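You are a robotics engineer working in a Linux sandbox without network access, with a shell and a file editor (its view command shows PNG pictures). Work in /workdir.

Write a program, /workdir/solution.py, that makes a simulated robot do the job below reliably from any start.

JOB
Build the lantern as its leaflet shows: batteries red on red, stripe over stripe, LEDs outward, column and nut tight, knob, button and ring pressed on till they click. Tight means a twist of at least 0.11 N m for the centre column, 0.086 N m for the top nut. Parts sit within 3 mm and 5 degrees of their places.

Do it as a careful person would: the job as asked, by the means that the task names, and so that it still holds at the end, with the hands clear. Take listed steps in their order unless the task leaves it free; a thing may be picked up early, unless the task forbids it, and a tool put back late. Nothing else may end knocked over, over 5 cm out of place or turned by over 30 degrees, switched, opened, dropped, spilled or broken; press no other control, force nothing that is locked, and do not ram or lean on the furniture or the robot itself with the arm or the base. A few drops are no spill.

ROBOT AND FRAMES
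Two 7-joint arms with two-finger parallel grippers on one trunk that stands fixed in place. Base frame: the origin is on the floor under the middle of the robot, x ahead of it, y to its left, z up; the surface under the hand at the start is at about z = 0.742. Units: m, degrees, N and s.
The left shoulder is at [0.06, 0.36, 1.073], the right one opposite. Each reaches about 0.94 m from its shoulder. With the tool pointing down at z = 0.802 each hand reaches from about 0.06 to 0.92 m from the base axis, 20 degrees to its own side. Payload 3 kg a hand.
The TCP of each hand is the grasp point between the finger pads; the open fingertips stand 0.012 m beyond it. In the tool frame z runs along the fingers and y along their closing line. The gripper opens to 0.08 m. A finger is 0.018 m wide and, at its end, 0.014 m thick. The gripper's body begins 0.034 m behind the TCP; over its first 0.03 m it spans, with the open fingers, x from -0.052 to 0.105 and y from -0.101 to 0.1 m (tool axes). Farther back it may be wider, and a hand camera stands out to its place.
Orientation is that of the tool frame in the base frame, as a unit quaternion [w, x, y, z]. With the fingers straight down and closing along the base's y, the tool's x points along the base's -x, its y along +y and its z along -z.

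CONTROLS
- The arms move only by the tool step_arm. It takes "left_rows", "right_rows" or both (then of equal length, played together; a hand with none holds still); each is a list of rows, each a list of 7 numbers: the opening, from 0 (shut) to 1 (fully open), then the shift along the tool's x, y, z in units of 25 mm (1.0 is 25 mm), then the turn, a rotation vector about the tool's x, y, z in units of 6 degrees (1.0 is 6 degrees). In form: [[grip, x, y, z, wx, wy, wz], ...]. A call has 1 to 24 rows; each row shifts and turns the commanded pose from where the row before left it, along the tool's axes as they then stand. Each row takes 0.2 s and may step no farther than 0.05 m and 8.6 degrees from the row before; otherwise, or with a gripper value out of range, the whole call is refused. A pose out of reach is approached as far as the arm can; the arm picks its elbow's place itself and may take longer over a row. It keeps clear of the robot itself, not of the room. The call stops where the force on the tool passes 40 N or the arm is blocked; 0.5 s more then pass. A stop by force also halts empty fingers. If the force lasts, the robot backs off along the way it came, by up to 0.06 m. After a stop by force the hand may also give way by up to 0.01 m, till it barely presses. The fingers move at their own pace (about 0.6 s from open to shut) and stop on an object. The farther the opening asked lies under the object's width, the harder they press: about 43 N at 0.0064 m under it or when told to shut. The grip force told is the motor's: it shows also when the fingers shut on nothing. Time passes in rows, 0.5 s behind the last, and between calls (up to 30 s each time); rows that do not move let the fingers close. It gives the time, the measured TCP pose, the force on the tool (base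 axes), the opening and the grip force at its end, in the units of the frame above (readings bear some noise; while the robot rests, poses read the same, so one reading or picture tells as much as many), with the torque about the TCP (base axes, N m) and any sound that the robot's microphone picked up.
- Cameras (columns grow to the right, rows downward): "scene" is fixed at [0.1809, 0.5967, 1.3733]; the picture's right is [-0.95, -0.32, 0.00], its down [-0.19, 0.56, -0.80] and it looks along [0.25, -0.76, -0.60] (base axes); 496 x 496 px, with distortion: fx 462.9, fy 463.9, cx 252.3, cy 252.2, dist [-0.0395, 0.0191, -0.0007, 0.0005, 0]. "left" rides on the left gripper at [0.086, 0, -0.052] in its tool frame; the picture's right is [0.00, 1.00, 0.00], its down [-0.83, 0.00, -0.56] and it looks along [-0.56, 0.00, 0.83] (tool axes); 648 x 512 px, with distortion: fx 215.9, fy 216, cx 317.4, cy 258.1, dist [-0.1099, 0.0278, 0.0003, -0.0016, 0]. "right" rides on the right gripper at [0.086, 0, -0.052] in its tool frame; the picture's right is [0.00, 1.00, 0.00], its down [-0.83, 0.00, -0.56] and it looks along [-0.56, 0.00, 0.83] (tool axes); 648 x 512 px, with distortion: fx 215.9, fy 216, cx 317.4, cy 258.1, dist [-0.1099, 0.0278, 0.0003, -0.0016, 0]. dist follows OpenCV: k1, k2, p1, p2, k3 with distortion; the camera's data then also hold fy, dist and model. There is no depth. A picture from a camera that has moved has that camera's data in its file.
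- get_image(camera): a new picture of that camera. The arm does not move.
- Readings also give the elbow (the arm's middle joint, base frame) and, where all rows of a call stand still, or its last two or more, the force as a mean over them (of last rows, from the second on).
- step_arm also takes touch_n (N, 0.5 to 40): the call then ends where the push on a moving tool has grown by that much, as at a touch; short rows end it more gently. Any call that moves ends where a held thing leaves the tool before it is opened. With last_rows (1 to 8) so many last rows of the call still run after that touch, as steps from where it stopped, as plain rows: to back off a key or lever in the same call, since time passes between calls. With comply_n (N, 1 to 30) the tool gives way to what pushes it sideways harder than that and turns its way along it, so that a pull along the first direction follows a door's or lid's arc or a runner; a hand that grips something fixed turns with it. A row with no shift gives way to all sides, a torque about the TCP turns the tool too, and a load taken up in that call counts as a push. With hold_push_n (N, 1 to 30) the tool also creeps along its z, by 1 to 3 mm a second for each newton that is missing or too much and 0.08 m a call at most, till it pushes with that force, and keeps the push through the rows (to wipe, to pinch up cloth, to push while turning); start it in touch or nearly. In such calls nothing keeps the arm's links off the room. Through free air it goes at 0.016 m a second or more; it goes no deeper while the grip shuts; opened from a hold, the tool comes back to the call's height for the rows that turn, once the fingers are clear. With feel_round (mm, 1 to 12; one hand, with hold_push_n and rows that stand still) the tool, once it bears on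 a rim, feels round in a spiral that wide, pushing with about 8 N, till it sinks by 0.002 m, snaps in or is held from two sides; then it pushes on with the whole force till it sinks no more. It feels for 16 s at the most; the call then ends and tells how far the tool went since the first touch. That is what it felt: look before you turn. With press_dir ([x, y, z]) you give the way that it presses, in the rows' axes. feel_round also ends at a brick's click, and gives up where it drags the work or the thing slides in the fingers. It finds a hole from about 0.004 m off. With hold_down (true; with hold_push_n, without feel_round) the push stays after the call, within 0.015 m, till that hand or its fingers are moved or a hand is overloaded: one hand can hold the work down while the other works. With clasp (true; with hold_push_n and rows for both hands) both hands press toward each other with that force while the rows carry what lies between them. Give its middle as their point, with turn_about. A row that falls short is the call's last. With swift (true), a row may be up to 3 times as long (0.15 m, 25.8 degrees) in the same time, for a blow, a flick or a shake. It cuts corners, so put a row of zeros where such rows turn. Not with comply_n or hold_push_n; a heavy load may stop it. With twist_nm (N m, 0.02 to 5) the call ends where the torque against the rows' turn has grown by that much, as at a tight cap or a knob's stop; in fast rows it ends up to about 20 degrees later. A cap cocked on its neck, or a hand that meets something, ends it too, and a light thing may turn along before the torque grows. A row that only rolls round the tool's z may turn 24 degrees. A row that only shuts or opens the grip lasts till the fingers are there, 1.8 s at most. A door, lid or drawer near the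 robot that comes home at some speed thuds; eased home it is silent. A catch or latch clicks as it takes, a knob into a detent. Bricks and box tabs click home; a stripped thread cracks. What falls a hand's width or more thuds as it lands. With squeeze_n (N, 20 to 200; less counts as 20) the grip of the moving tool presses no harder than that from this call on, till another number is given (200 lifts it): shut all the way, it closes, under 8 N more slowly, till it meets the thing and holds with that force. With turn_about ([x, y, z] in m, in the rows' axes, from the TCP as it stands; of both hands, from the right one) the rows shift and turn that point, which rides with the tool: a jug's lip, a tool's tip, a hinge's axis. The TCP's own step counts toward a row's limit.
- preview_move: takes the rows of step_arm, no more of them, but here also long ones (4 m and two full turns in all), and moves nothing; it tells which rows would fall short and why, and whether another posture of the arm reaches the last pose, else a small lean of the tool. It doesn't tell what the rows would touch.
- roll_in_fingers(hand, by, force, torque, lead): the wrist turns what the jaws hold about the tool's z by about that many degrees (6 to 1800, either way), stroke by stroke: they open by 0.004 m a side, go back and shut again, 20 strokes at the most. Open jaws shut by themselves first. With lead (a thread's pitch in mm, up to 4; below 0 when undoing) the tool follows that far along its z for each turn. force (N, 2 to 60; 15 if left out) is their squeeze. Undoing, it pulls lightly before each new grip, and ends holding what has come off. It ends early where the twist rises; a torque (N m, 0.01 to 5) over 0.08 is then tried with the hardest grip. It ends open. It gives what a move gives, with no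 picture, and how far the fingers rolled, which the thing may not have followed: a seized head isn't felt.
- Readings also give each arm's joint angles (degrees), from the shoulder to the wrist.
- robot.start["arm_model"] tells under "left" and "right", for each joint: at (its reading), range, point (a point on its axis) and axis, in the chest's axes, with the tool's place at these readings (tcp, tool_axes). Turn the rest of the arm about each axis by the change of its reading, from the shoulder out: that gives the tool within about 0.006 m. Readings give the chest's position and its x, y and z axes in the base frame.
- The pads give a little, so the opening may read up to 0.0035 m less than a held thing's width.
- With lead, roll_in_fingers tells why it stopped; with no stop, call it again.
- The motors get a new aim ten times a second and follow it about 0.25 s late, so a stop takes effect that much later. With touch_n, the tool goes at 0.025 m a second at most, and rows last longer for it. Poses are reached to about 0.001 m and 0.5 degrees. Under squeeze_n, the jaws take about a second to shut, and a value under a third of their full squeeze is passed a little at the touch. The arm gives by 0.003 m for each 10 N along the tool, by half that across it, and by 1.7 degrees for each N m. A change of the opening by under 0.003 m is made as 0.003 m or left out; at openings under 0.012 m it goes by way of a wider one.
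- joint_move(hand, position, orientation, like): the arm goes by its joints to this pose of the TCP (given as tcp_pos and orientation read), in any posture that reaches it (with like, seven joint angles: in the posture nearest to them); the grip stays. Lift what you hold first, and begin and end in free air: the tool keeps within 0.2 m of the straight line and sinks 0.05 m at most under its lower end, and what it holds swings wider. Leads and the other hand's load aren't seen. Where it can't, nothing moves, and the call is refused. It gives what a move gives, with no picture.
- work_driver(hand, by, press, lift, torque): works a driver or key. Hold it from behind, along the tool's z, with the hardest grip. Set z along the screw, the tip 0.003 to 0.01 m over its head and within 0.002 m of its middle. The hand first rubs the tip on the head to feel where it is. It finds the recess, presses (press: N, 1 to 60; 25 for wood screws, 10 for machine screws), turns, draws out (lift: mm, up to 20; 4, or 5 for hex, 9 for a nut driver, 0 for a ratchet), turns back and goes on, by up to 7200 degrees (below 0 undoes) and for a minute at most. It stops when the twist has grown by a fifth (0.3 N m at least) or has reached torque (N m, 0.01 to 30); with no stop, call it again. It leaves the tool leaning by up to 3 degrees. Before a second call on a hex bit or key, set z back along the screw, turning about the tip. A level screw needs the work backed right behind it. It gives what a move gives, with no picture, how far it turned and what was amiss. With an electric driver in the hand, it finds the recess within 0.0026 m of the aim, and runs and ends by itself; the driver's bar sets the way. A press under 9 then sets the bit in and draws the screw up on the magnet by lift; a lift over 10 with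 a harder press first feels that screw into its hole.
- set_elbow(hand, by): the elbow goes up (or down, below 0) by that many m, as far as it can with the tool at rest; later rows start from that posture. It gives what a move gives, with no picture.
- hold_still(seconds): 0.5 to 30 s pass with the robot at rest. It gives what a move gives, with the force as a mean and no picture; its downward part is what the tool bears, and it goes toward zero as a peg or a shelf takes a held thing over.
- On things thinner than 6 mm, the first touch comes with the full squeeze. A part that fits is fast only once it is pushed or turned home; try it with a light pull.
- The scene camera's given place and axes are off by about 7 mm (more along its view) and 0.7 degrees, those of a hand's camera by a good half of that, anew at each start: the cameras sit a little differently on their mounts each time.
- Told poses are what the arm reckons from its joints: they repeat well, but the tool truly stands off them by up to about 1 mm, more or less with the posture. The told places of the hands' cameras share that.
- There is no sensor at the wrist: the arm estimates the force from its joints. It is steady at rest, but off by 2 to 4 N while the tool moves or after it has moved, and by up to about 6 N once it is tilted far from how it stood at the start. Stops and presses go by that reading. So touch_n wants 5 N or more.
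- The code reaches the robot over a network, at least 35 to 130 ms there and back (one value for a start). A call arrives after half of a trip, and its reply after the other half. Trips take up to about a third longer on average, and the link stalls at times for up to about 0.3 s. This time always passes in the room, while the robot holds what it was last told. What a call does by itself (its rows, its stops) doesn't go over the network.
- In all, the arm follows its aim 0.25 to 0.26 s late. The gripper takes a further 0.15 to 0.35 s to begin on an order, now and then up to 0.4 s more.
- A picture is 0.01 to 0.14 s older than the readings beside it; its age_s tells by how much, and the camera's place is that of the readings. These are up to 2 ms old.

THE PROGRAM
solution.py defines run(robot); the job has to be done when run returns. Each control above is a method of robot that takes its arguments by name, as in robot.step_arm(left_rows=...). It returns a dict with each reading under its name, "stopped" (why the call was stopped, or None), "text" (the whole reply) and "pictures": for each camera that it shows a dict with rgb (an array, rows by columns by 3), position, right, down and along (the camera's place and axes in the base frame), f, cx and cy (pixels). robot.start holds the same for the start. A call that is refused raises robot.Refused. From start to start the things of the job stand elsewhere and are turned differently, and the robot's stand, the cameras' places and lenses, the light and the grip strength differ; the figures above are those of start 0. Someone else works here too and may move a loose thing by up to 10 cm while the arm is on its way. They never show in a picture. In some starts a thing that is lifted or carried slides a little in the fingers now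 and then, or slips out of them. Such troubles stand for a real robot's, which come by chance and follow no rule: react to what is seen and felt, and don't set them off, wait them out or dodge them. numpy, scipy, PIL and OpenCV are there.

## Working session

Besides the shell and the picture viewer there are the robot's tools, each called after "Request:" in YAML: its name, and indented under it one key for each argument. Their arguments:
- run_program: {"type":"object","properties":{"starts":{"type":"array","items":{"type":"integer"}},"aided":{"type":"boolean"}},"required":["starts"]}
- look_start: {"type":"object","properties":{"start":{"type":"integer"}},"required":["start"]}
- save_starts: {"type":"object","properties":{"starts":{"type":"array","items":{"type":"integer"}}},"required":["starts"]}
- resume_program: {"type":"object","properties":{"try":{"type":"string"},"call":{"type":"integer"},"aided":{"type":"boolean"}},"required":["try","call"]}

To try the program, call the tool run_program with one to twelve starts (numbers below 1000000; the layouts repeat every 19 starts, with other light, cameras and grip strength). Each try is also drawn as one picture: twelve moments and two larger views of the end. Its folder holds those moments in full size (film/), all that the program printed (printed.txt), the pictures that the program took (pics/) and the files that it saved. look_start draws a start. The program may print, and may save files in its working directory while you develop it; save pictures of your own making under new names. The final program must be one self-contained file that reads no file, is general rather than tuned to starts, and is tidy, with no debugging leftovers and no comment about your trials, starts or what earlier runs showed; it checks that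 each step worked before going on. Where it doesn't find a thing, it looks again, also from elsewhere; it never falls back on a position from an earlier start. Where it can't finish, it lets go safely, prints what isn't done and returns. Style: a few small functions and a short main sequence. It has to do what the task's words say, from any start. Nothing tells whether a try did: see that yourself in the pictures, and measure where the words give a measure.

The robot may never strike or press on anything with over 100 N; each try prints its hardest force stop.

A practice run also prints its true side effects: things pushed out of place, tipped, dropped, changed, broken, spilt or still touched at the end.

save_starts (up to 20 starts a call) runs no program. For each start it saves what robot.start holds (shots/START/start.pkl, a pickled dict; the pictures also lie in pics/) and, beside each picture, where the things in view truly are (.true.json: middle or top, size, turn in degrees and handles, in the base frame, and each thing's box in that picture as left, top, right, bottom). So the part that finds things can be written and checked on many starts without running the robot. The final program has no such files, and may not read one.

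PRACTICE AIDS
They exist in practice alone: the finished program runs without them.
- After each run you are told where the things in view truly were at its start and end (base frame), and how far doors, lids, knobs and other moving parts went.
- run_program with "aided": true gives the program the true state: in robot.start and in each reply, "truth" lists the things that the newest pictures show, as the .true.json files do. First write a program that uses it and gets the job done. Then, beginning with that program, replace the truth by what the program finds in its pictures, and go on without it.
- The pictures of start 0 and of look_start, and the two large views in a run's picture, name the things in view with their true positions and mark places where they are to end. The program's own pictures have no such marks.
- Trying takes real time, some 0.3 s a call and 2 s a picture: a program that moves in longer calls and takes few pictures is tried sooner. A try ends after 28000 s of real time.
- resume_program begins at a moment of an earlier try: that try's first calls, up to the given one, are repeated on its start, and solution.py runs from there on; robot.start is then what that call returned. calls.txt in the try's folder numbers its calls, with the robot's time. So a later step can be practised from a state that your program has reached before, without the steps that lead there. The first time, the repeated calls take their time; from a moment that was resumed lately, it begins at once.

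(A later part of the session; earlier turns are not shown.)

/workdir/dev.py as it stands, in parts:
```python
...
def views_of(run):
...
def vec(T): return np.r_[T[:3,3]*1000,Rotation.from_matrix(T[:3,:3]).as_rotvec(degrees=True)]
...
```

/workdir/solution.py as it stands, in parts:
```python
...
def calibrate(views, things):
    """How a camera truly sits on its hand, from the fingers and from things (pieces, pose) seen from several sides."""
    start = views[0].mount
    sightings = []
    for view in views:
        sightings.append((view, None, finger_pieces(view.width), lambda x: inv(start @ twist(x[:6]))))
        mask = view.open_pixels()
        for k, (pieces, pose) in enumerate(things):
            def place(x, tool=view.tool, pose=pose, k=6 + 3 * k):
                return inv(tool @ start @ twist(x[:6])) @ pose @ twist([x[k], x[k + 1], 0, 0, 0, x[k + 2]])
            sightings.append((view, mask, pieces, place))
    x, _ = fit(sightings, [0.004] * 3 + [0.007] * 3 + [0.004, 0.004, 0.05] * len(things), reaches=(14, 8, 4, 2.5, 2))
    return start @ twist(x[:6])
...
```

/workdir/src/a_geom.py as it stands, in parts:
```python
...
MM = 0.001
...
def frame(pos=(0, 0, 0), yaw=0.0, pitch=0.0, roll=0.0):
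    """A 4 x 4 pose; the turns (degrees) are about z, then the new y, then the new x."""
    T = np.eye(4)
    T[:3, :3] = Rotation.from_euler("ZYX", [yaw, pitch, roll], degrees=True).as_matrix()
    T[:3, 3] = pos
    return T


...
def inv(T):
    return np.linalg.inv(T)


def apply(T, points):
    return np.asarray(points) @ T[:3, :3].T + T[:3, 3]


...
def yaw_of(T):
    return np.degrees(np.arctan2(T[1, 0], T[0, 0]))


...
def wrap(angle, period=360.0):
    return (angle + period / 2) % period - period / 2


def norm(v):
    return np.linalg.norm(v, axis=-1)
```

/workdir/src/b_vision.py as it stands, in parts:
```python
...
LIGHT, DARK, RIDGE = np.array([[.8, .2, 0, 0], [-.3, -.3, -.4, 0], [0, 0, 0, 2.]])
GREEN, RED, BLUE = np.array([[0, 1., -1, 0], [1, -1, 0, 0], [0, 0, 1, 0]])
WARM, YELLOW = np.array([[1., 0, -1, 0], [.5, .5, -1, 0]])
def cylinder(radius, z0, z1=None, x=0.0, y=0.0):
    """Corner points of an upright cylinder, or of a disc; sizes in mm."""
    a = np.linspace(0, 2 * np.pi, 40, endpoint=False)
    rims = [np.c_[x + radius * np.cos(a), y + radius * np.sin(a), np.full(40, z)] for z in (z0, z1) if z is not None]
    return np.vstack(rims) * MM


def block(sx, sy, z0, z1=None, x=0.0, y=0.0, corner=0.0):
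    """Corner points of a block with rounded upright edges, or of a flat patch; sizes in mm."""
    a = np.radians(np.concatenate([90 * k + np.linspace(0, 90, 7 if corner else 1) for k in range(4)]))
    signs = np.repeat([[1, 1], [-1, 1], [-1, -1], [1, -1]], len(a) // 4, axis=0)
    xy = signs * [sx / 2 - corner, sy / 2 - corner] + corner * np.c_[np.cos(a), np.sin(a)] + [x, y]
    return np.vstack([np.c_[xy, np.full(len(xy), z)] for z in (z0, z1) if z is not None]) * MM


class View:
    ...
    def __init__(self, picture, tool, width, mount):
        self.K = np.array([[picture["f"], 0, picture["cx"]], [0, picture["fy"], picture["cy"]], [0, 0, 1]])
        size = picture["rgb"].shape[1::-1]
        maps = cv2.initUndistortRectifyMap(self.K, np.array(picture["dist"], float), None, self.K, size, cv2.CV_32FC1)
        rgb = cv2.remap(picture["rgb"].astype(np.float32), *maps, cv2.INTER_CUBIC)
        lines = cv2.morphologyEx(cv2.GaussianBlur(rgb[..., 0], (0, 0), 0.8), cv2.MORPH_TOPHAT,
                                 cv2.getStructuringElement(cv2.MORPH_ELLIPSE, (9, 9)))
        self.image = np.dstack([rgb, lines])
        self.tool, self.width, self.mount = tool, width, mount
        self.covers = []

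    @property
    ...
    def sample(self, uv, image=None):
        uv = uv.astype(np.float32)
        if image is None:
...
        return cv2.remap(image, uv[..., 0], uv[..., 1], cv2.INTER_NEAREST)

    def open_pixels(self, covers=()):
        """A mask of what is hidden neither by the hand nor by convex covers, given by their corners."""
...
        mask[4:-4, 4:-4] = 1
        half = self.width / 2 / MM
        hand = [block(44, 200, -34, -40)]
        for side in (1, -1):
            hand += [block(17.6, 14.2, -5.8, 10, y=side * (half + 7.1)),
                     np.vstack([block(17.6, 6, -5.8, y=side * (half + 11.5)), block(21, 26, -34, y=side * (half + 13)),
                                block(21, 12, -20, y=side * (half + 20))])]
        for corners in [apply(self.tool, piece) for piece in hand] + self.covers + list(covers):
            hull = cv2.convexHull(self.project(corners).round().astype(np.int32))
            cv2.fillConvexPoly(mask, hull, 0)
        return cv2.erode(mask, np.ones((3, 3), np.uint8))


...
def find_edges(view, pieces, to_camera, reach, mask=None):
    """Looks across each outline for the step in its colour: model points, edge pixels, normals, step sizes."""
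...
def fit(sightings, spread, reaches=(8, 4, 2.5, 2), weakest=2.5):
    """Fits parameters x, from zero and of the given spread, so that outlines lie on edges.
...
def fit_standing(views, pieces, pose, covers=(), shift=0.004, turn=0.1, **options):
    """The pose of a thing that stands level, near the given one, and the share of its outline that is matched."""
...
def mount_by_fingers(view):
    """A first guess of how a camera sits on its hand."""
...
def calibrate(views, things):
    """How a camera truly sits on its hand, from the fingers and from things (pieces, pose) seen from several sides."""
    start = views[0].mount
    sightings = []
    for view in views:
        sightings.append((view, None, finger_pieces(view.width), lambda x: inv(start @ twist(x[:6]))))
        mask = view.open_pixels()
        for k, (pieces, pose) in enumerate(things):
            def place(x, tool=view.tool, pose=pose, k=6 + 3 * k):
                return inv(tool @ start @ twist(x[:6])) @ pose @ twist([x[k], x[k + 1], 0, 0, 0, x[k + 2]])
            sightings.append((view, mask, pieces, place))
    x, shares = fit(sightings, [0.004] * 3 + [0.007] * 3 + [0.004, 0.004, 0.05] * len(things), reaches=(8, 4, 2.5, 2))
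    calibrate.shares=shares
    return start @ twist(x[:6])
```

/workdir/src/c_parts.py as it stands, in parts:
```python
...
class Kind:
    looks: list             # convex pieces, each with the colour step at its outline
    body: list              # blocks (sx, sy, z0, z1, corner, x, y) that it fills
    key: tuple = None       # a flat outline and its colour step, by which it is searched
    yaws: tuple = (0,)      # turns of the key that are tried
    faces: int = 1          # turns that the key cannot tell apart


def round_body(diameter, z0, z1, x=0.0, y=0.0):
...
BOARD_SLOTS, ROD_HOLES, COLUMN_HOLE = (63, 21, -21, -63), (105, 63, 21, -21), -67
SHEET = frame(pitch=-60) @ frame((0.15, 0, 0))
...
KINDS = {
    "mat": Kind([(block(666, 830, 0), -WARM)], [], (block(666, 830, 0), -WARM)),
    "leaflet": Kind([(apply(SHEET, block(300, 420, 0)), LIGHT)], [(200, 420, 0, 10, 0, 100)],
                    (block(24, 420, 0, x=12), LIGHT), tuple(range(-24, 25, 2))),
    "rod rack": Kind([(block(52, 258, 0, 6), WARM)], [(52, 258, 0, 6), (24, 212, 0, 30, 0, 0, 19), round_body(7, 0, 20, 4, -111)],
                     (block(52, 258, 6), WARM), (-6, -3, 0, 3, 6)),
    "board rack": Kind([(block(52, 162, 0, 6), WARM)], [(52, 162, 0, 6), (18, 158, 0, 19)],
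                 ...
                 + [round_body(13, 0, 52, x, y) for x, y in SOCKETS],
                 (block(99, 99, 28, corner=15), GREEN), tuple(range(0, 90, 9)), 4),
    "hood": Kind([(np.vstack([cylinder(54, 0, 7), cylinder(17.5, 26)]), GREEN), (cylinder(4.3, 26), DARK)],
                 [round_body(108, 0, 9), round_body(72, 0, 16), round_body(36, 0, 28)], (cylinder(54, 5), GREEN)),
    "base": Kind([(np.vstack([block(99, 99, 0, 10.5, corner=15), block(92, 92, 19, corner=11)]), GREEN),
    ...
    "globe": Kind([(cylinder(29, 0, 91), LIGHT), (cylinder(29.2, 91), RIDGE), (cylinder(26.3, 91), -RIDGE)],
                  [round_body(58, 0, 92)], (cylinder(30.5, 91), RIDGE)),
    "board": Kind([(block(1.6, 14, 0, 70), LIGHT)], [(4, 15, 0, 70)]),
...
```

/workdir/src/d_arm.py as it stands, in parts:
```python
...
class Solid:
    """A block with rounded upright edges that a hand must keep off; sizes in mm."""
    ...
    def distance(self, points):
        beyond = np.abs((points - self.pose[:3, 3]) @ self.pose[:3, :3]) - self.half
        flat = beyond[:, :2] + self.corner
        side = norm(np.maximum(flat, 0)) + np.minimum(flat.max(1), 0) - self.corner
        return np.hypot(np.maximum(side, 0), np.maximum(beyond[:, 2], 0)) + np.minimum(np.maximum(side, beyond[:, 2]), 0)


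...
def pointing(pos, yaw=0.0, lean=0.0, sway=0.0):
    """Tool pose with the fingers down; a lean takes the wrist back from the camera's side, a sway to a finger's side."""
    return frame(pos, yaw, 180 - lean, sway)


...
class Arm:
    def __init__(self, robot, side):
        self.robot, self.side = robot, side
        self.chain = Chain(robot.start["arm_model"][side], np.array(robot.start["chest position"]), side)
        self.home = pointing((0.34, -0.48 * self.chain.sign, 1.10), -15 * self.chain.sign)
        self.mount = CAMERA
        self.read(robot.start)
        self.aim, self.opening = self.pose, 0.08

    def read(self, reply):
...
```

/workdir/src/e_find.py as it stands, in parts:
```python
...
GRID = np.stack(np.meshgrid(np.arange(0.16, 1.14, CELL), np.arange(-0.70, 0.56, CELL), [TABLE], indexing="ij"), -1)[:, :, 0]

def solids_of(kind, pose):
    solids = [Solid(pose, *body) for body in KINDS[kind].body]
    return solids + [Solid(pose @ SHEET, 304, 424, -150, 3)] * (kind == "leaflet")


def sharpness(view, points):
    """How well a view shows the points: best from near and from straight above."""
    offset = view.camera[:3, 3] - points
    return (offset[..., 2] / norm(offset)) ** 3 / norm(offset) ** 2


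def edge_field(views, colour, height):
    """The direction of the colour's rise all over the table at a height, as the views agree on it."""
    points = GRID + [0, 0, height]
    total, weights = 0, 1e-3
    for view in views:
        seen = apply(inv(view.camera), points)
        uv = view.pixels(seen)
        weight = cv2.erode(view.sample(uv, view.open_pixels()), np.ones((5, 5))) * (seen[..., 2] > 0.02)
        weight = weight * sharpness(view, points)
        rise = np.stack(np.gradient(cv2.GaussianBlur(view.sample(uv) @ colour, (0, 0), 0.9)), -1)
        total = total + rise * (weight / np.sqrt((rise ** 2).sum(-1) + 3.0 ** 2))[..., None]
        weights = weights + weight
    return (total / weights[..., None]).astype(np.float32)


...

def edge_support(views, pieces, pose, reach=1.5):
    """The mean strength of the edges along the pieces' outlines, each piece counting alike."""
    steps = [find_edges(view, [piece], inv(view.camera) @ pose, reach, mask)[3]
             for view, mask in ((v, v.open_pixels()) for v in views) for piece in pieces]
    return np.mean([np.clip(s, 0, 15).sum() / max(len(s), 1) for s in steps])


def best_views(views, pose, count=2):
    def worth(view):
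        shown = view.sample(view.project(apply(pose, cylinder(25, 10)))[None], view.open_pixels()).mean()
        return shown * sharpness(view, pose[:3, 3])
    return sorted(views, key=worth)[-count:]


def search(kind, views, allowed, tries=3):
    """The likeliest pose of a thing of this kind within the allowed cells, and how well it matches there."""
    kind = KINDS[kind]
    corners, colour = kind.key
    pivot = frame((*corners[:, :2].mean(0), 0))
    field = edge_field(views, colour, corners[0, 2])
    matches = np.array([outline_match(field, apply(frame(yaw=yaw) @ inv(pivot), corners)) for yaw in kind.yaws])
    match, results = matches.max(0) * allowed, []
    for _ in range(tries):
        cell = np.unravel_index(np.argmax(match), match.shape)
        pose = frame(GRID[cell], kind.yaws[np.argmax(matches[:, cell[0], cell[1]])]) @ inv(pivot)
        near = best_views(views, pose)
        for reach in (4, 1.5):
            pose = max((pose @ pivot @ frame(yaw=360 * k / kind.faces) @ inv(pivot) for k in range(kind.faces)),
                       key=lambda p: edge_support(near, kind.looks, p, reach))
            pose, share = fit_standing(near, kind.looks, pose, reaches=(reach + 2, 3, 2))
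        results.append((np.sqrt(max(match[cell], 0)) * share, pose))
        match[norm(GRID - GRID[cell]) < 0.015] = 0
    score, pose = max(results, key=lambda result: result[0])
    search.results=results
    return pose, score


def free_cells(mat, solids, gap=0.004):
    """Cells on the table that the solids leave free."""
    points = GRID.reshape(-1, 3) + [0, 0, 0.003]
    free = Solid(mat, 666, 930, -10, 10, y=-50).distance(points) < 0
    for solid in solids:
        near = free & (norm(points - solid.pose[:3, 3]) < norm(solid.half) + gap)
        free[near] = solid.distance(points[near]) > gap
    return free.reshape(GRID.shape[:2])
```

```bash
cd /workdir && python - <<'EOF'
s=open('src/b_vision.py').read()
s=s.replace("GREEN, RED, BLUE = np.array([[0, 1., -1, 0], [1, -1, 0, 0], [0, 0, 1, 0]])","GREEN, RED, BLUE = np.array([[0, 1., -1, 0], [.35, -.35, 0, 0], [0, 0, 1, 0]])")
s=s.replace("    calibrate.shares=shares\n","").replace("x, shares = fit(sightings, [0.004] * 3 + [0.007]","x, _ = fit(sightings, [0.004] * 3 + [0.007]")
s=s.replace("        self.covers = []\n","").replace(" + self.covers + list(covers)"," + list(covers)")
open('src/b_vision.py','w').write(s)
s=open('src/d_arm.py').read()
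s=s.replace("pointing((0.34, -0.48 * self.chain.sign, 1.10), -15 * self.chain.sign)","pointing((0.33, -0.37 * self.chain.sign, 1.13))")
open('src/d_arm.py','w').write(s)
s=open('src/e_find.py').read()
a=s.index("def solids_of"); b=s.index("def sharpness"); s=s[:a]+s[b:]
s=s.replace("def edge_field(views, colour, height):","def edge_field(views, colour, height, covers):").replace("view.sample(uv, view.open_pixels())","view.sample(uv, view.open_pixels(covers))")
s=s.replace("def edge_support(views, pieces, pose, reach=1.5):","def edge_support(views, masks, pieces, pose, reach):")
s=s.replace("""    steps = [find_edges(view, [piece], inv(view.camera) @ pose, reach, mask)[3]
             for view, mask in ((v, v.open_pixels()) for v in views) for piece in pieces]
""","""    steps = [find_edges(view, [piece], inv(view.camera) @ pose, reach, mask)[3]
             for view, mask in zip(views, masks) for piece in pieces]
""")
s=s.replace("def best_views(views, pose, count=2):","def best_views(views, pose, covers, count=2):").replace("[None], view.open_pixels()).mean()","[None], view.open_pixels(covers)).mean()")
s=s.replace("def search(kind, views, allowed, tries=3):","def search(kind, views, allowed, covers, tries=3):").replace("edge_field(views, colour, corners[0, 2])","edge_field(views, colour, corners[0, 2], covers)")
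s=s.replace("near = best_views(views, pose)\n","near = best_views(views, pose, covers)\n        masks = [view.open_pixels(covers) for view in near]\n").replace("edge_support(near, kind.looks, p, reach)","edge_support(near, masks, kind.looks, p, reach)").replace("fit_standing(near, kind.looks, pose, reaches","fit_standing(near, kind.looks, pose, covers, reaches")
s=s.replace("    kind = KINDS[kind]\n","")
s=s[:s.index("def free_cells")]+'''def kind_of(name):
    return KINDS[name.rstrip(" 1234")]


def solids_of(name, pose):
    solids = [Solid(pose, *body) for body in kind_of(name).body]
    return solids + [Solid(pose @ SHEET, 304, 424, -150, 3)] * (name == "leaflet")


def covers_of(name, pose):
    if name in ("mat", "globe"):
        return []
    bodies = [(*body, 0, 0, 0)[:7] for body in kind_of(name).body]
    covers = [block(sx, sy, z0, z1, x, y, corner) for sx, sy, z0, z1, corner, x, y in bodies]
    if name == "leaflet":
        covers = [np.vstack(covers + [kind_of(name).looks[0][0]])]
    return [apply(pose, corners) for corners in covers]


class Scene(dict):
    """The poses of the things, by name."""

    def solids(self, *without):
        return [solid for name, pose in self.items() if name not in without for solid in solids_of(name, pose)]

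    def covers(self, *without):
        return [cover for name, pose in self.items() if name not in without for cover in covers_of(name, pose)]

    def free_cells(self, *without, gap=0.004):
        """Cells of the table that the known things leave free."""
        points = GRID.reshape(-1, 3) + [0, 0, 0.003]
        free = Solid(self["mat"], 666, 930, -10, 10, y=-50).distance(points) < 0
        for solid in self.solids(*without):
            near = free & (norm(points - solid.pose[:3, 3]) < norm(solid.half) + gap)
            free[near] = solid.distance(points[near]) > gap
        return free.reshape(GRID.shape[:2])

    def find(self, name, views, allowed=None):
        """Looks for a thing all over the table and notes its pose; False if it does not show."""
        allowed = self.free_cells(name) if allowed is None else allowed
        pose, score = search(kind_of(name), views, allowed, self.covers(name))
        log("find", name, round(score, 2), sorted(round(r[0], 2) for r in search.results if norm(r[1][:3, 3] - pose[:3, 3]) > 0.02)[-1:], vec(pose)[[0, 1, 5]])
        if score > kind_of(name).least:
            self[name] = pose
        return score > kind_of(name).least

    def map_table(self, views_by_hand):
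        """Finds everything in the hands' first pictures, and with them how each camera sits."""
        views = sum(views_by_hand, [])
        self.find("mat", views, True)
        self.find("leaflet", views, norm(GRID - self["mat"][:3, 3]) < 0.22)
        large = [name for name in ("deck", "hood", "base") if self.find(name, views)]
        for own in views_by_hand:
            mount = calibrate(own, [(KINDS[name].looks, self[name]) for name in large])
            for view in own:
                view.mount = mount
        for name in ("leaflet", *large):
            self[name] = fit_standing(best_views(views, self[name], []), KINDS[name].looks, self[name])[0]
        for name in ("rod rack", "board rack"):
            self.find(name, views)
        for k in range(4):
            self[f"board {k + 1}"] = self["board rack"] @ frame((0, BOARD_SLOTS[k] * MM, 0.006))
            self[f"rod {k + 1}"] = self["rod rack"] @ frame((0, ROD_HOLES[k] * MM, 0.006))
        self["column"] = self["rod rack"] @ frame((0, COLUMN_HOLE * MM, 0.006))
        for name in ("battery 1", "battery 2", "retainer", "ring", "nut", "button", "knob", "globe"):
            self.find(name, views)
'''
open('src/e_find.py','w').write(s)
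s=open('src/c_parts.py').read()
s=s.replace("    faces: int = 1          # turns that the key cannot tell apart\n","    faces: int = 1          # turns that the key cannot tell apart\n    least: float = 0.45     # the score from which it counts as found\n")
s=s.replace('''"mat": Kind([(block(666, 830, 0), -WARM)], [], (block(666, 830, 0), -WARM)),''','''"mat": Kind([(block(666, 830, 0), -WARM)],
                [(2000, 200, 0, 900, 0, 0, -650), (200, 2000, 0, 900, 0, 450), (700, 400, 0, 110, 0, 100, 670)],
                (block(666, 830, 0), -WARM), least=0),''')
s=s.replace("tuple(range(-24, 25, 2))),","tuple(range(-24, 25, 2)), least=0),").replace("(-6, -3, 0, 3, 6)),","(-6, -3, 0, 3, 6), least=0.3),")
s=s.replace("(cylinder(30.5, 91), RIDGE)),","(cylinder(30.5, 91), RIDGE), least=0.2),").replace("tuple(range(0, 90, 9)), 4),","tuple(range(0, 90, 9)), 4, 0.3),").replace("(cylinder(54, 5), GREEN)),","(cylinder(54, 5), GREEN), least=0.3),")
open('src/c_parts.py','w').write(s)
s=open('dev.py').read()
s+="def log(*a): print(*a)\n"
open('dev.py','w').write(s)
EOF
echo 'def log(*a): print(*a)' >> logrobot.py
cat > detect_test.py <<'EOF'
from dev import *
import dev
RUNS=sorted(d.split('/')[-1] for g in (sys.argv[1:] or ['009_','010_']) for d in glob.glob(f'runs/{g}*'))
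NAMES={'base':'lantern base','deck':'lantern deck','hood':'lantern hood','battery':'battery','retainer':'board retainer','globe':'clear globe','knob':'dimmer knob','rod':'guard rod','board':'led board'}
def one(r):
    L,V=views_of(r); V=V[:6]; t0=time.time(); tr=L[0][2]['truth']; sc={}
    dev.log=lambda *a:sc.__setitem__(a[1],'%.2f/%.2f'%(a[2],(a[3]+[0])[0]))
    for W in (V[:3],V[3:]):
        m=mount_by_fingers(W[0])
        for v in W: v.mount=m
    S=Scene(); S.map_table([V[:3],V[3:]])
    line=r[9:]+' %.0fs'%(time.time()-t0)
    for n in list(sc)+['rod 2','board 2']:
        k=n.rstrip(' 1234'); line+='|%s %s'%(k[:3],sc.get(n,''))
        if n not in S: line+=' MISSING'; continue
        p=S[n]
        if k in NAMES:
            t=min([t for t in tr if t['name']==NAMES[k]],key=lambda t:norm(p[:2,3]-t['centre'][:2]))
            line+=' e%.0f'%(norm(p[:2,3]-t['centre'][:2])*1000)
            if k in ('base','deck','battery') and abs(wrap(yaw_of(p)-t['yaw']))>1.5: line+=' y%.0f'%wrap(yaw_of(p)-t['yaw'])
    print(line,flush=True)
    pickle.dump((dict(S),[v.mount for v in V]),open(f'tmp/det_{r}.pkl','wb'))
from multiprocessing import Pool
cv2.setNumThreads(1)
with Pool(2) as P: P.map(one,RUNS,1)
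EOF
OMP_NUM_THREADS=1 python detect_test.py
```

```text
20 11s|mat 0.62/0.27|lea 0.46/0.26|dec 0.73/0.20 e3|hoo 0.76/0.27 e1|bas 0.83/0.00 e2|rod 0.80/0.00|boa 0.87/0.00|bat 0.73/0.57 e1|bat 0.57/0.17 e1|ret 0.79/0.18 e2|rin 0.75/0.28|nut 0.79/0.29|but 0.77/0.07|kno 0.94/0.23 e1|glo 0.69/0.18 e1|rod  e2|boa  e1
19 11s|mat 0.47/0.15|lea 0.14/0.09|dec 0.63/0.26 e0|hoo 0.62/0.26 e0|bas 0.63/0.00 e0|rod 0.93/0.00|boa 0.93/0.00|bat 0.74/0.69 e1|bat 0.69/0.18 e0|ret 0.91/0.12 e1|rin 0.58/0.20|nut 0.82/0.34|but 0.81/0.11|kno 0.91/0.37 e0|glo 0.45/0.09 e0|rod  e1|boa  e1
21 11s|mat 0.60/0.23|lea 0.40/0.21|dec 0.64/0.18 e1|hoo 0.86/0.21 e0|bas 0.90/0.00 e0|rod 0.87/0.00|boa 0.87/0.00|bat 0.75/0.69 e1|bat 0.69/0.19 e1|ret 0.83/0.07 e1|rin 0.74/0.21|nut 0.78/0.30|but 0.84/0.18|kno 0.93/0.11 e0|glo 0.62/0.10 e1|rod  e1|boa  e2
22 11s|mat 0.59/0.26|lea 0.40/0.18|dec 0.87/0.18 e1|hoo 0.71/0.25 e1|bas 0.87/0.00 e1|rod 0.87/0.00|boa 0.86/0.00|bat 0.68/0.68 e1|bat 0.68/0.17 e1|ret 0.83/0.08 e1|rin 0.73/0.19|nut 0.80/0.31|but 0.75/0.11|kno 0.88/0.14 e1|glo 0.82/0.07 e0|rod  e0|boa  e2
23 11s|mat 0.59/0.28|lea 0.45/0.22|dec 0.77/0.25 e0|hoo 0.83/0.25 e1|bas 0.86/0.00 e1|rod 0.91/0.00|boa 0.93/0.00|bat 0.72/0.64 e1|bat 0.64/0.18 e1|ret 0.87/0.20 e1|rin 0.74/0.28|nut 0.88/0.43|but 0.82/0.10|kno 0.85/0.24 e2|glo 0.57/0.09 e1|rod  e1|boa  e1
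24 11s|mat 0.49/0.27|lea 0.48/0.21|dec 0.80/0.18 e1|hoo 0.95/0.23 e1|bas 0.87/0.00 e1|rod 0.87/0.00|boa 0.89/0.00|bat 0.72/0.67 e1|bat 0.67/0.19 e1|ret 0.85/0.14 e1|rin 0.77/0.21|nut 0.87/0.31|but 0.86/0.12|kno 0.91/0.15 e1|glo 0.86/0.07 e1|rod  e2|boa  e1
25 11s|mat 0.63/0.30|lea 0.45/0.23|dec 0.91/0.19 e1|hoo 0.63/0.21 e1|bas 0.92/0.00 e1|rod 0.88/0.00|boa 0.86/0.00|bat 0.71/0.62 e1|bat 0.62/0.25 e0|ret 0.88/0.12 e1|rin 0.74/0.25|nut 0.75/0.29|but 0.94/0.14|kno 0.88/0.18 e1|glo 0.84/0.09 e1|rod  e0|boa  e1
26 11s|mat 0.63/0.28|lea 0.51/0.13|dec 0.90/0.23 e1|hoo 0.97/0.20 e1|bas 0.86/0.00 e0|rod 0.94/0.69|boa 0.92/0.00|bat 0.77/0.65 e2|bat 0.65/0.18 e3|ret 0.63/0.27 e0|rin 0.77/0.21|nut 0.68/0.23|but 0.82/0.07|kno 0.94/0.28 e0|glo 0.46/0.03 e1|rod  e0|boa  e2
27 11s|mat 0.35/0.26|lea 0.39/0.12|dec 0.77/0.26 e1|hoo 0.49/0.21 e1|bas 0.52/0.00 e1|rod 0.91/0.00|boa 0.85/0.54|bat 0.71/0.65 e1|bat 0.65/0.25 e0|ret 0.81/0.09 e0|rin 0.70/0.33|nut 0.77/0.40|but 0.89/0.14|kno 0.85/0.19 e1|glo 0.65/0.10 e0|rod  e0|boa  e1
28 11s|mat 0.31/0.13|lea 0.45/0.27|dec 0.76/0.18 e1|hoo 0.91/0.22 e0|bas 0.61/0.15 e0|rod 0.87/0.00|boa 0.88/0.00|bat 0.75/0.73 e0|bat 0.73/0.16 e0|ret 0.96/0.20 e1|rin 0.73/0.19|nut 0.86/0.31|but 0.89/0.03|kno 0.17/0.15 MISSING|glo 0.69/0.06 e1|rod  e0|boa  e1
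35 11s|mat 0.45/0.31|lea 0.52/0.19|dec 0.87/0.20 e1|hoo 0.90/0.31 e1|bas 0.85/0.00 e1|rod 0.88/0.00|boa 0.90/0.00|bat 0.79/0.58 e1|bat 0.58/0.16 e0|ret 0.90/0.21 e1|rin 0.72/0.19|nut 0.84/0.26|but 0.88/0.11|kno 0.90/0.28 e1|glo 0.25/0.04 e1|rod  e1|boa  e1
30 11s|mat 0.55/0.23|lea 0.38/0.21|dec 0.56/0.21 e0|hoo 0.93/0.21 e0|bas 0.51/0.09 e1|rod 0.87/0.00|boa 0.88/0.00|bat 0.74/0.72 e1|bat 0.72/0.17 e1|ret 0.75/0.06 e1|rin 0.73/0.21|nut 0.62/0.34|but 0.76/0.07|kno 0.86/0.29 e1|glo 0.78/0.09 e1|rod  e1|boa  e1
```

```bash
cd /workdir && ls && wc -l src/*.py && cat src/a_geom.py src/b_vision.py
```

```text
ba.py
build.sh
cam.py
detect_show.py
detect_test.py
dev.py
exp1.py
exp2.py
exp3.py
exp4.py
exp5.py
exp6.py
lib0.py
logrobot.py
meas1.py
meas2.py
meas3.py
meas4.py
meas5.py
mont.py
old
ortho.py
pics
rect.py
runs
shots
solution.py
src
start0
t.py
tmp
   65 src/a_geom.py
  174 src/b_vision.py
   63 src/c_parts.py
  170 src/d_arm.py
  142 src/e_find.py
  614 total
import functools
import itertools
import time
from dataclasses import dataclass

import cv2
import numpy as np
from scipy import ndimage
from scipy.spatial.transform import Rotation

MM = 0.001


# ---------------------------------------------------------------- frames

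def frame(pos=(0, 0, 0), yaw=0.0, pitch=0.0, roll=0.0):
    """A 4 x 4 pose; the turns (degrees) are about z, then the new y, then the new x."""
    T = np.eye(4)
    T[:3, :3] = Rotation.from_euler("ZYX", [yaw, pitch, roll], degrees=True).as_matrix()
    T[:3, 3] = pos
    return T


def twist(x):
    """The pose for a small shift x[:3] and a rotation vector x[3:]."""
    T = np.eye(4)
    T[:3, :3] = cv2.Rodrigues(np.array(x[3:6], float))[0]
    T[:3, 3] = x[:3]
    return T


def inv(T):
    return np.linalg.inv(T)


def apply(T, points):
    return np.asarray(points) @ T[:3, :3].T + T[:3, 3]


def moved(T, shift):
    """T, shifted along the base axes."""
    T = T.copy()
    T[:3, 3] += shift
    return T


def raised(T, height):
    return moved(T, (0, 0, height))


def yaw_of(T):
    return np.degrees(np.arctan2(T[1, 0], T[0, 0]))


def tilt_of(T):
    return np.degrees(np.arccos(np.clip(T[2, 2], -1, 1)))


def wrap(angle, period=360.0):
    return (angle + period / 2) % period - period / 2


def norm(v):
    return np.linalg.norm(v, axis=-1)

# ---------------------------------------------------------------- pictures and outline fitting

CAMERA = frame((0.0864, 0, -0.0512), 0, -34.21) @ frame(yaw=90)
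# Weights of red, green, blue and of thin bright lines, by which an outline stands out.
LIGHT, DARK, RIDGE = np.array([[.8, .2, 0, 0], [-.3, -.3, -.4, 0], [0, 0, 0, 2.]])
GREEN, RED, BLUE = np.array([[0, 1., -1, 0], [.35, -.35, 0, 0], [0, 0, 1, 0]])
WARM, YELLOW = np.array([[1., 0, -1, 0], [.5, .5, -1, 0]])


def cylinder(radius, z0, z1=None, x=0.0, y=0.0):
    """Corner points of an upright cylinder, or of a disc; sizes in mm."""
    a = np.linspace(0, 2 * np.pi, 40, endpoint=False)
    rims = [np.c_[x + radius * np.cos(a), y + radius * np.sin(a), np.full(40, z)] for z in (z0, z1) if z is not None]
    return np.vstack(rims) * MM


def block(sx, sy, z0, z1=None, x=0.0, y=0.0, corner=0.0):
    """Corner points of a block with rounded upright edges, or of a flat patch; sizes in mm."""
    a = np.radians(np.concatenate([90 * k + np.linspace(0, 90, 7 if corner else 1) for k in range(4)]))
    signs = np.repeat([[1, 1], [-1, 1], [-1, -1], [1, -1]], len(a) // 4, axis=0)
    xy = signs * [sx / 2 - corner, sy / 2 - corner] + corner * np.c_[np.cos(a), np.sin(a)] + [x, y]
    return np.vstack([np.c_[xy, np.full(len(xy), z)] for z in (z0, z1) if z is not None]) * MM


class View:
    """A hand camera's picture, freed of lens distortion, with the tool pose at which it was taken."""

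    def __init__(self, picture, tool, width, mount):
        self.K = np.array([[picture["f"], 0, picture["cx"]], [0, picture["fy"], picture["cy"]], [0, 0, 1]])
        size = picture["rgb"].shape[1::-1]
        maps = cv2.initUndistortRectifyMap(self.K, np.array(picture["dist"], float), None, self.K, size, cv2.CV_32FC1)
        rgb = cv2.remap(picture["rgb"].astype(np.float32), *maps, cv2.INTER_CUBIC)
        lines = cv2.morphologyEx(cv2.GaussianBlur(rgb[..., 0], (0, 0), 0.8), cv2.MORPH_TOPHAT,
                                 cv2.getStructuringElement(cv2.MORPH_ELLIPSE, (9, 9)))
        self.image = np.dstack([rgb, lines])
        self.tool, self.width, self.mount = tool, width, mount

    @property
    def camera(self):
        return self.tool @ self.mount

    def pixels(self, points):
        """Pixels of points that are given in the camera's frame."""
        return points[..., :2] / np.maximum(points[..., 2:], 1e-3) * self.K.diagonal()[:2] + self.K[:2, 2]

    def project(self, points):
        return self.pixels(apply(inv(self.camera), points))

    def sample(self, uv, image=None):
        uv = uv.astype(np.float32)
        if image is None:
            return cv2.remap(self.image, uv[..., 0], uv[..., 1], cv2.INTER_CUBIC)
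        return cv2.remap(image, uv[..., 0], uv[..., 1], cv2.INTER_NEAREST)

    def open_pixels(self, covers=()):
        """A mask of what is hidden neither by the hand nor by convex covers, given by their corners."""
        mask = np.zeros(self.image.shape[:2], np.uint8)
        mask[4:-4, 4:-4] = 1
        half = self.width / 2 / MM
        hand = [block(44, 200, -34, -40)]
        for side in (1, -1):
            hand += [block(17.6, 14.2, -5.8, 10, y=side * (half + 7.1)),
                     np.vstack([block(17.6, 6, -5.8, y=side * (half + 11.5)), block(21, 26, -34, y=side * (half + 13)),
                                block(21, 12, -20, y=side * (half + 20))])]
        for corners in [apply(self.tool, piece) for piece in hand] + list(covers):
            hull = cv2.convexHull(self.project(corners).round().astype(np.int32))
            cv2.fillConvexPoly(mask, hull, 0)
        return cv2.erode(mask, np.ones((3, 3), np.uint8))


def outline(view, corners, to_camera, spacing=2.0):
    """Points along the outline of a convex piece, their pixels, and the outward normals there."""
    uv = view.pixels(apply(to_camera, corners))
    a = cv2.convexHull(uv.astype(np.float32), returnPoints=False).ravel()
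    b = np.roll(a, -1)
    length = norm(uv[b] - uv[a]) + 1e-9
    ends = np.cumsum(length)
    count = int(np.clip(ends[-1] / spacing, 12, 250))
    at = (np.arange(count) + 0.5) * ends[-1] / count
    k = np.searchsorted(ends, at)
    t = ((ends[k] - at) / length[k])[:, None]
    points = t * corners[a[k]] + (1 - t) * corners[b[k]]
    along = (uv[b[k]] - uv[a[k]]) / length[k, None]
    return points, view.pixels(apply(to_camera, points)), np.c_[along[:, 1], -along[:, 0]]


def find_edges(view, pieces, to_camera, reach, mask=None):
    """Looks across each outline for the step in its colour: model points, edge pixels, normals, step sizes."""
    steps = np.arange(-reach - 1.5, reach + 1.51, 0.5)
    found = []
    for corners, colour in pieces:
        points, uv, normal = outline(view, corners, to_camera)
        profile = view.sample(uv[:, None] + steps[None, :, None] * normal[:, None])
        slope = -ndimage.gaussian_filter1d(profile, 1.5, axis=1, order=1, mode="nearest") * 2
        slope = slope @ colour if colour is not None else norm(slope[..., :3])
        k = np.argmax(slope[:, 2:-2] * (1 - 0.4 * (steps[2:-2] / (reach + 1)) ** 2), axis=1) + 2
        rows = np.arange(len(k))
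        k = k - 1 + np.argmax([slope[rows, k + d] for d in (-1, 0, 1)], axis=0)
        before, peak, after = (slope[rows, k + d] for d in (-1, 0, 1))
        offset = steps[k] + 0.25 * (before - after) / np.minimum(before - 2 * peak + after, -1e-6)
        strength = np.where((peak >= before) & (peak >= after), peak, 0)
        keep = np.ones(len(k), bool) if mask is None else view.sample(uv[None], mask)[0] > 0
        edge = uv + np.clip(offset, -99, 99)[:, None] * normal
        found.append([column[keep] for column in (points, edge, normal, strength)])
    return [np.concatenate(column) for column in zip(*found)]


def fit(sightings, spread, reaches=(8, 4, 2.5, 2), weakest=2.5):
    """Fits parameters x, from zero and of the given spread, so that outlines lie on edges.

    A sighting is (view, mask, pieces, place), where place(x) is the pieces' pose in the camera's frame.
    Returns x and, for each sighting, the share of its outline that is matched.
    """
    spread = np.array(spread, float)
    x = np.zeros(len(spread))
    for reach in reaches:
        edges = [find_edges(view, pieces, place(x * spread), reach, mask) for view, mask, pieces, place in sightings]
        trust = [np.clip(e[3] / weakest - 0.5, 0, 1.5) / 1.5 for e in edges]

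        def misfit(x):
            return [((view.pixels(apply(place(x * spread), points)) - uv) * normal).sum(1)
                    for (view, _, _, place), (points, uv, normal, _) in zip(sightings, edges)]

        r = np.concatenate(misfit(x))
        J = np.array([(np.concatenate(misfit(x + 0.01 * e)) - r) / 0.01 for e in np.eye(len(x))]).T
        step = np.zeros(len(x))
        for scale in np.geomspace(reach, max(reach / 4, 0.5), 6):
            weight = np.concatenate(trust) / (1 + ((r + J @ step) / scale) ** 2) ** 2
            step = -np.linalg.solve(J.T @ (J * weight[:, None]) + np.eye(len(x)), J.T @ (weight * r) + x)
        x = x + step
    return x * spread, [float(np.sum(t * (np.abs(r) < 1.2)) / max(len(t), 10)) for t, r in zip(trust, misfit(x))]


def fit_standing(views, pieces, pose, covers=(), shift=0.004, turn=0.1, **options):
    """The pose of a thing that stands level, near the given one, and the share of its outline that is matched."""
    def placed(x):
        return pose @ twist([x[0], x[1], 0, 0, 0, x[2]])

    sightings = [(v, v.open_pixels(covers), pieces, lambda x, c=inv(v.camera): c @ placed(x)) for v in views]
    x, shares = fit(sightings, [shift, shift, turn], **options)
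    return placed(x), float(np.mean(shares))


def finger_pieces(width):
    half = width / 2 / MM
    return [piece for side in (1, -1) for piece in (
        (block(18.9, 8.8, -4.5, 9.8, x=-0.65, y=side * (half + 5.0)), DARK),
        (block(0, 5.05, -4.5, 10.0, x=8.8, y=side * (half + 11.92)), LIGHT))]


def mount_by_fingers(view):
    """A first guess of how a camera sits on its hand."""
    tries = []
    for dx, dy in itertools.product((-0.006, 0, 0.006), repeat=2):
        start = CAMERA @ frame((dx, dy, 0))
        x, shares = fit([(view, None, finger_pieces(view.width), lambda x: inv(start @ frame(x)))], [0.005] * 3,
                        reaches=(12, 8, 4, 2))
        tries.append((shares[0], start @ frame(x)))
    return max(tries, key=lambda t: t[0])[1]


def calibrate(views, things):
    """How a camera truly sits on its hand, from the fingers and from things (pieces, pose) seen from several sides."""
    start = views[0].mount
    sightings = []
    for view in views:
        sightings.append((view, None, finger_pieces(view.width), lambda x: inv(start @ twist(x[:6]))))
        mask = view.open_pixels()
        for k, (pieces, pose) in enumerate(things):
            def place(x, tool=view.tool, pose=pose, k=6 + 3 * k):
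                return inv(tool @ start @ twist(x[:6])) @ pose @ twist([x[k], x[k + 1], 0, 0, 0, x[k + 2]])
            sightings.append((view, mask, pieces, place))
    x, _ = fit(sightings, [0.004] * 3 + [0.007] * 3 + [0.004, 0.004, 0.05] * len(things), reaches=(8, 4, 2.5, 2))
    return start @ twist(x[:6])
```

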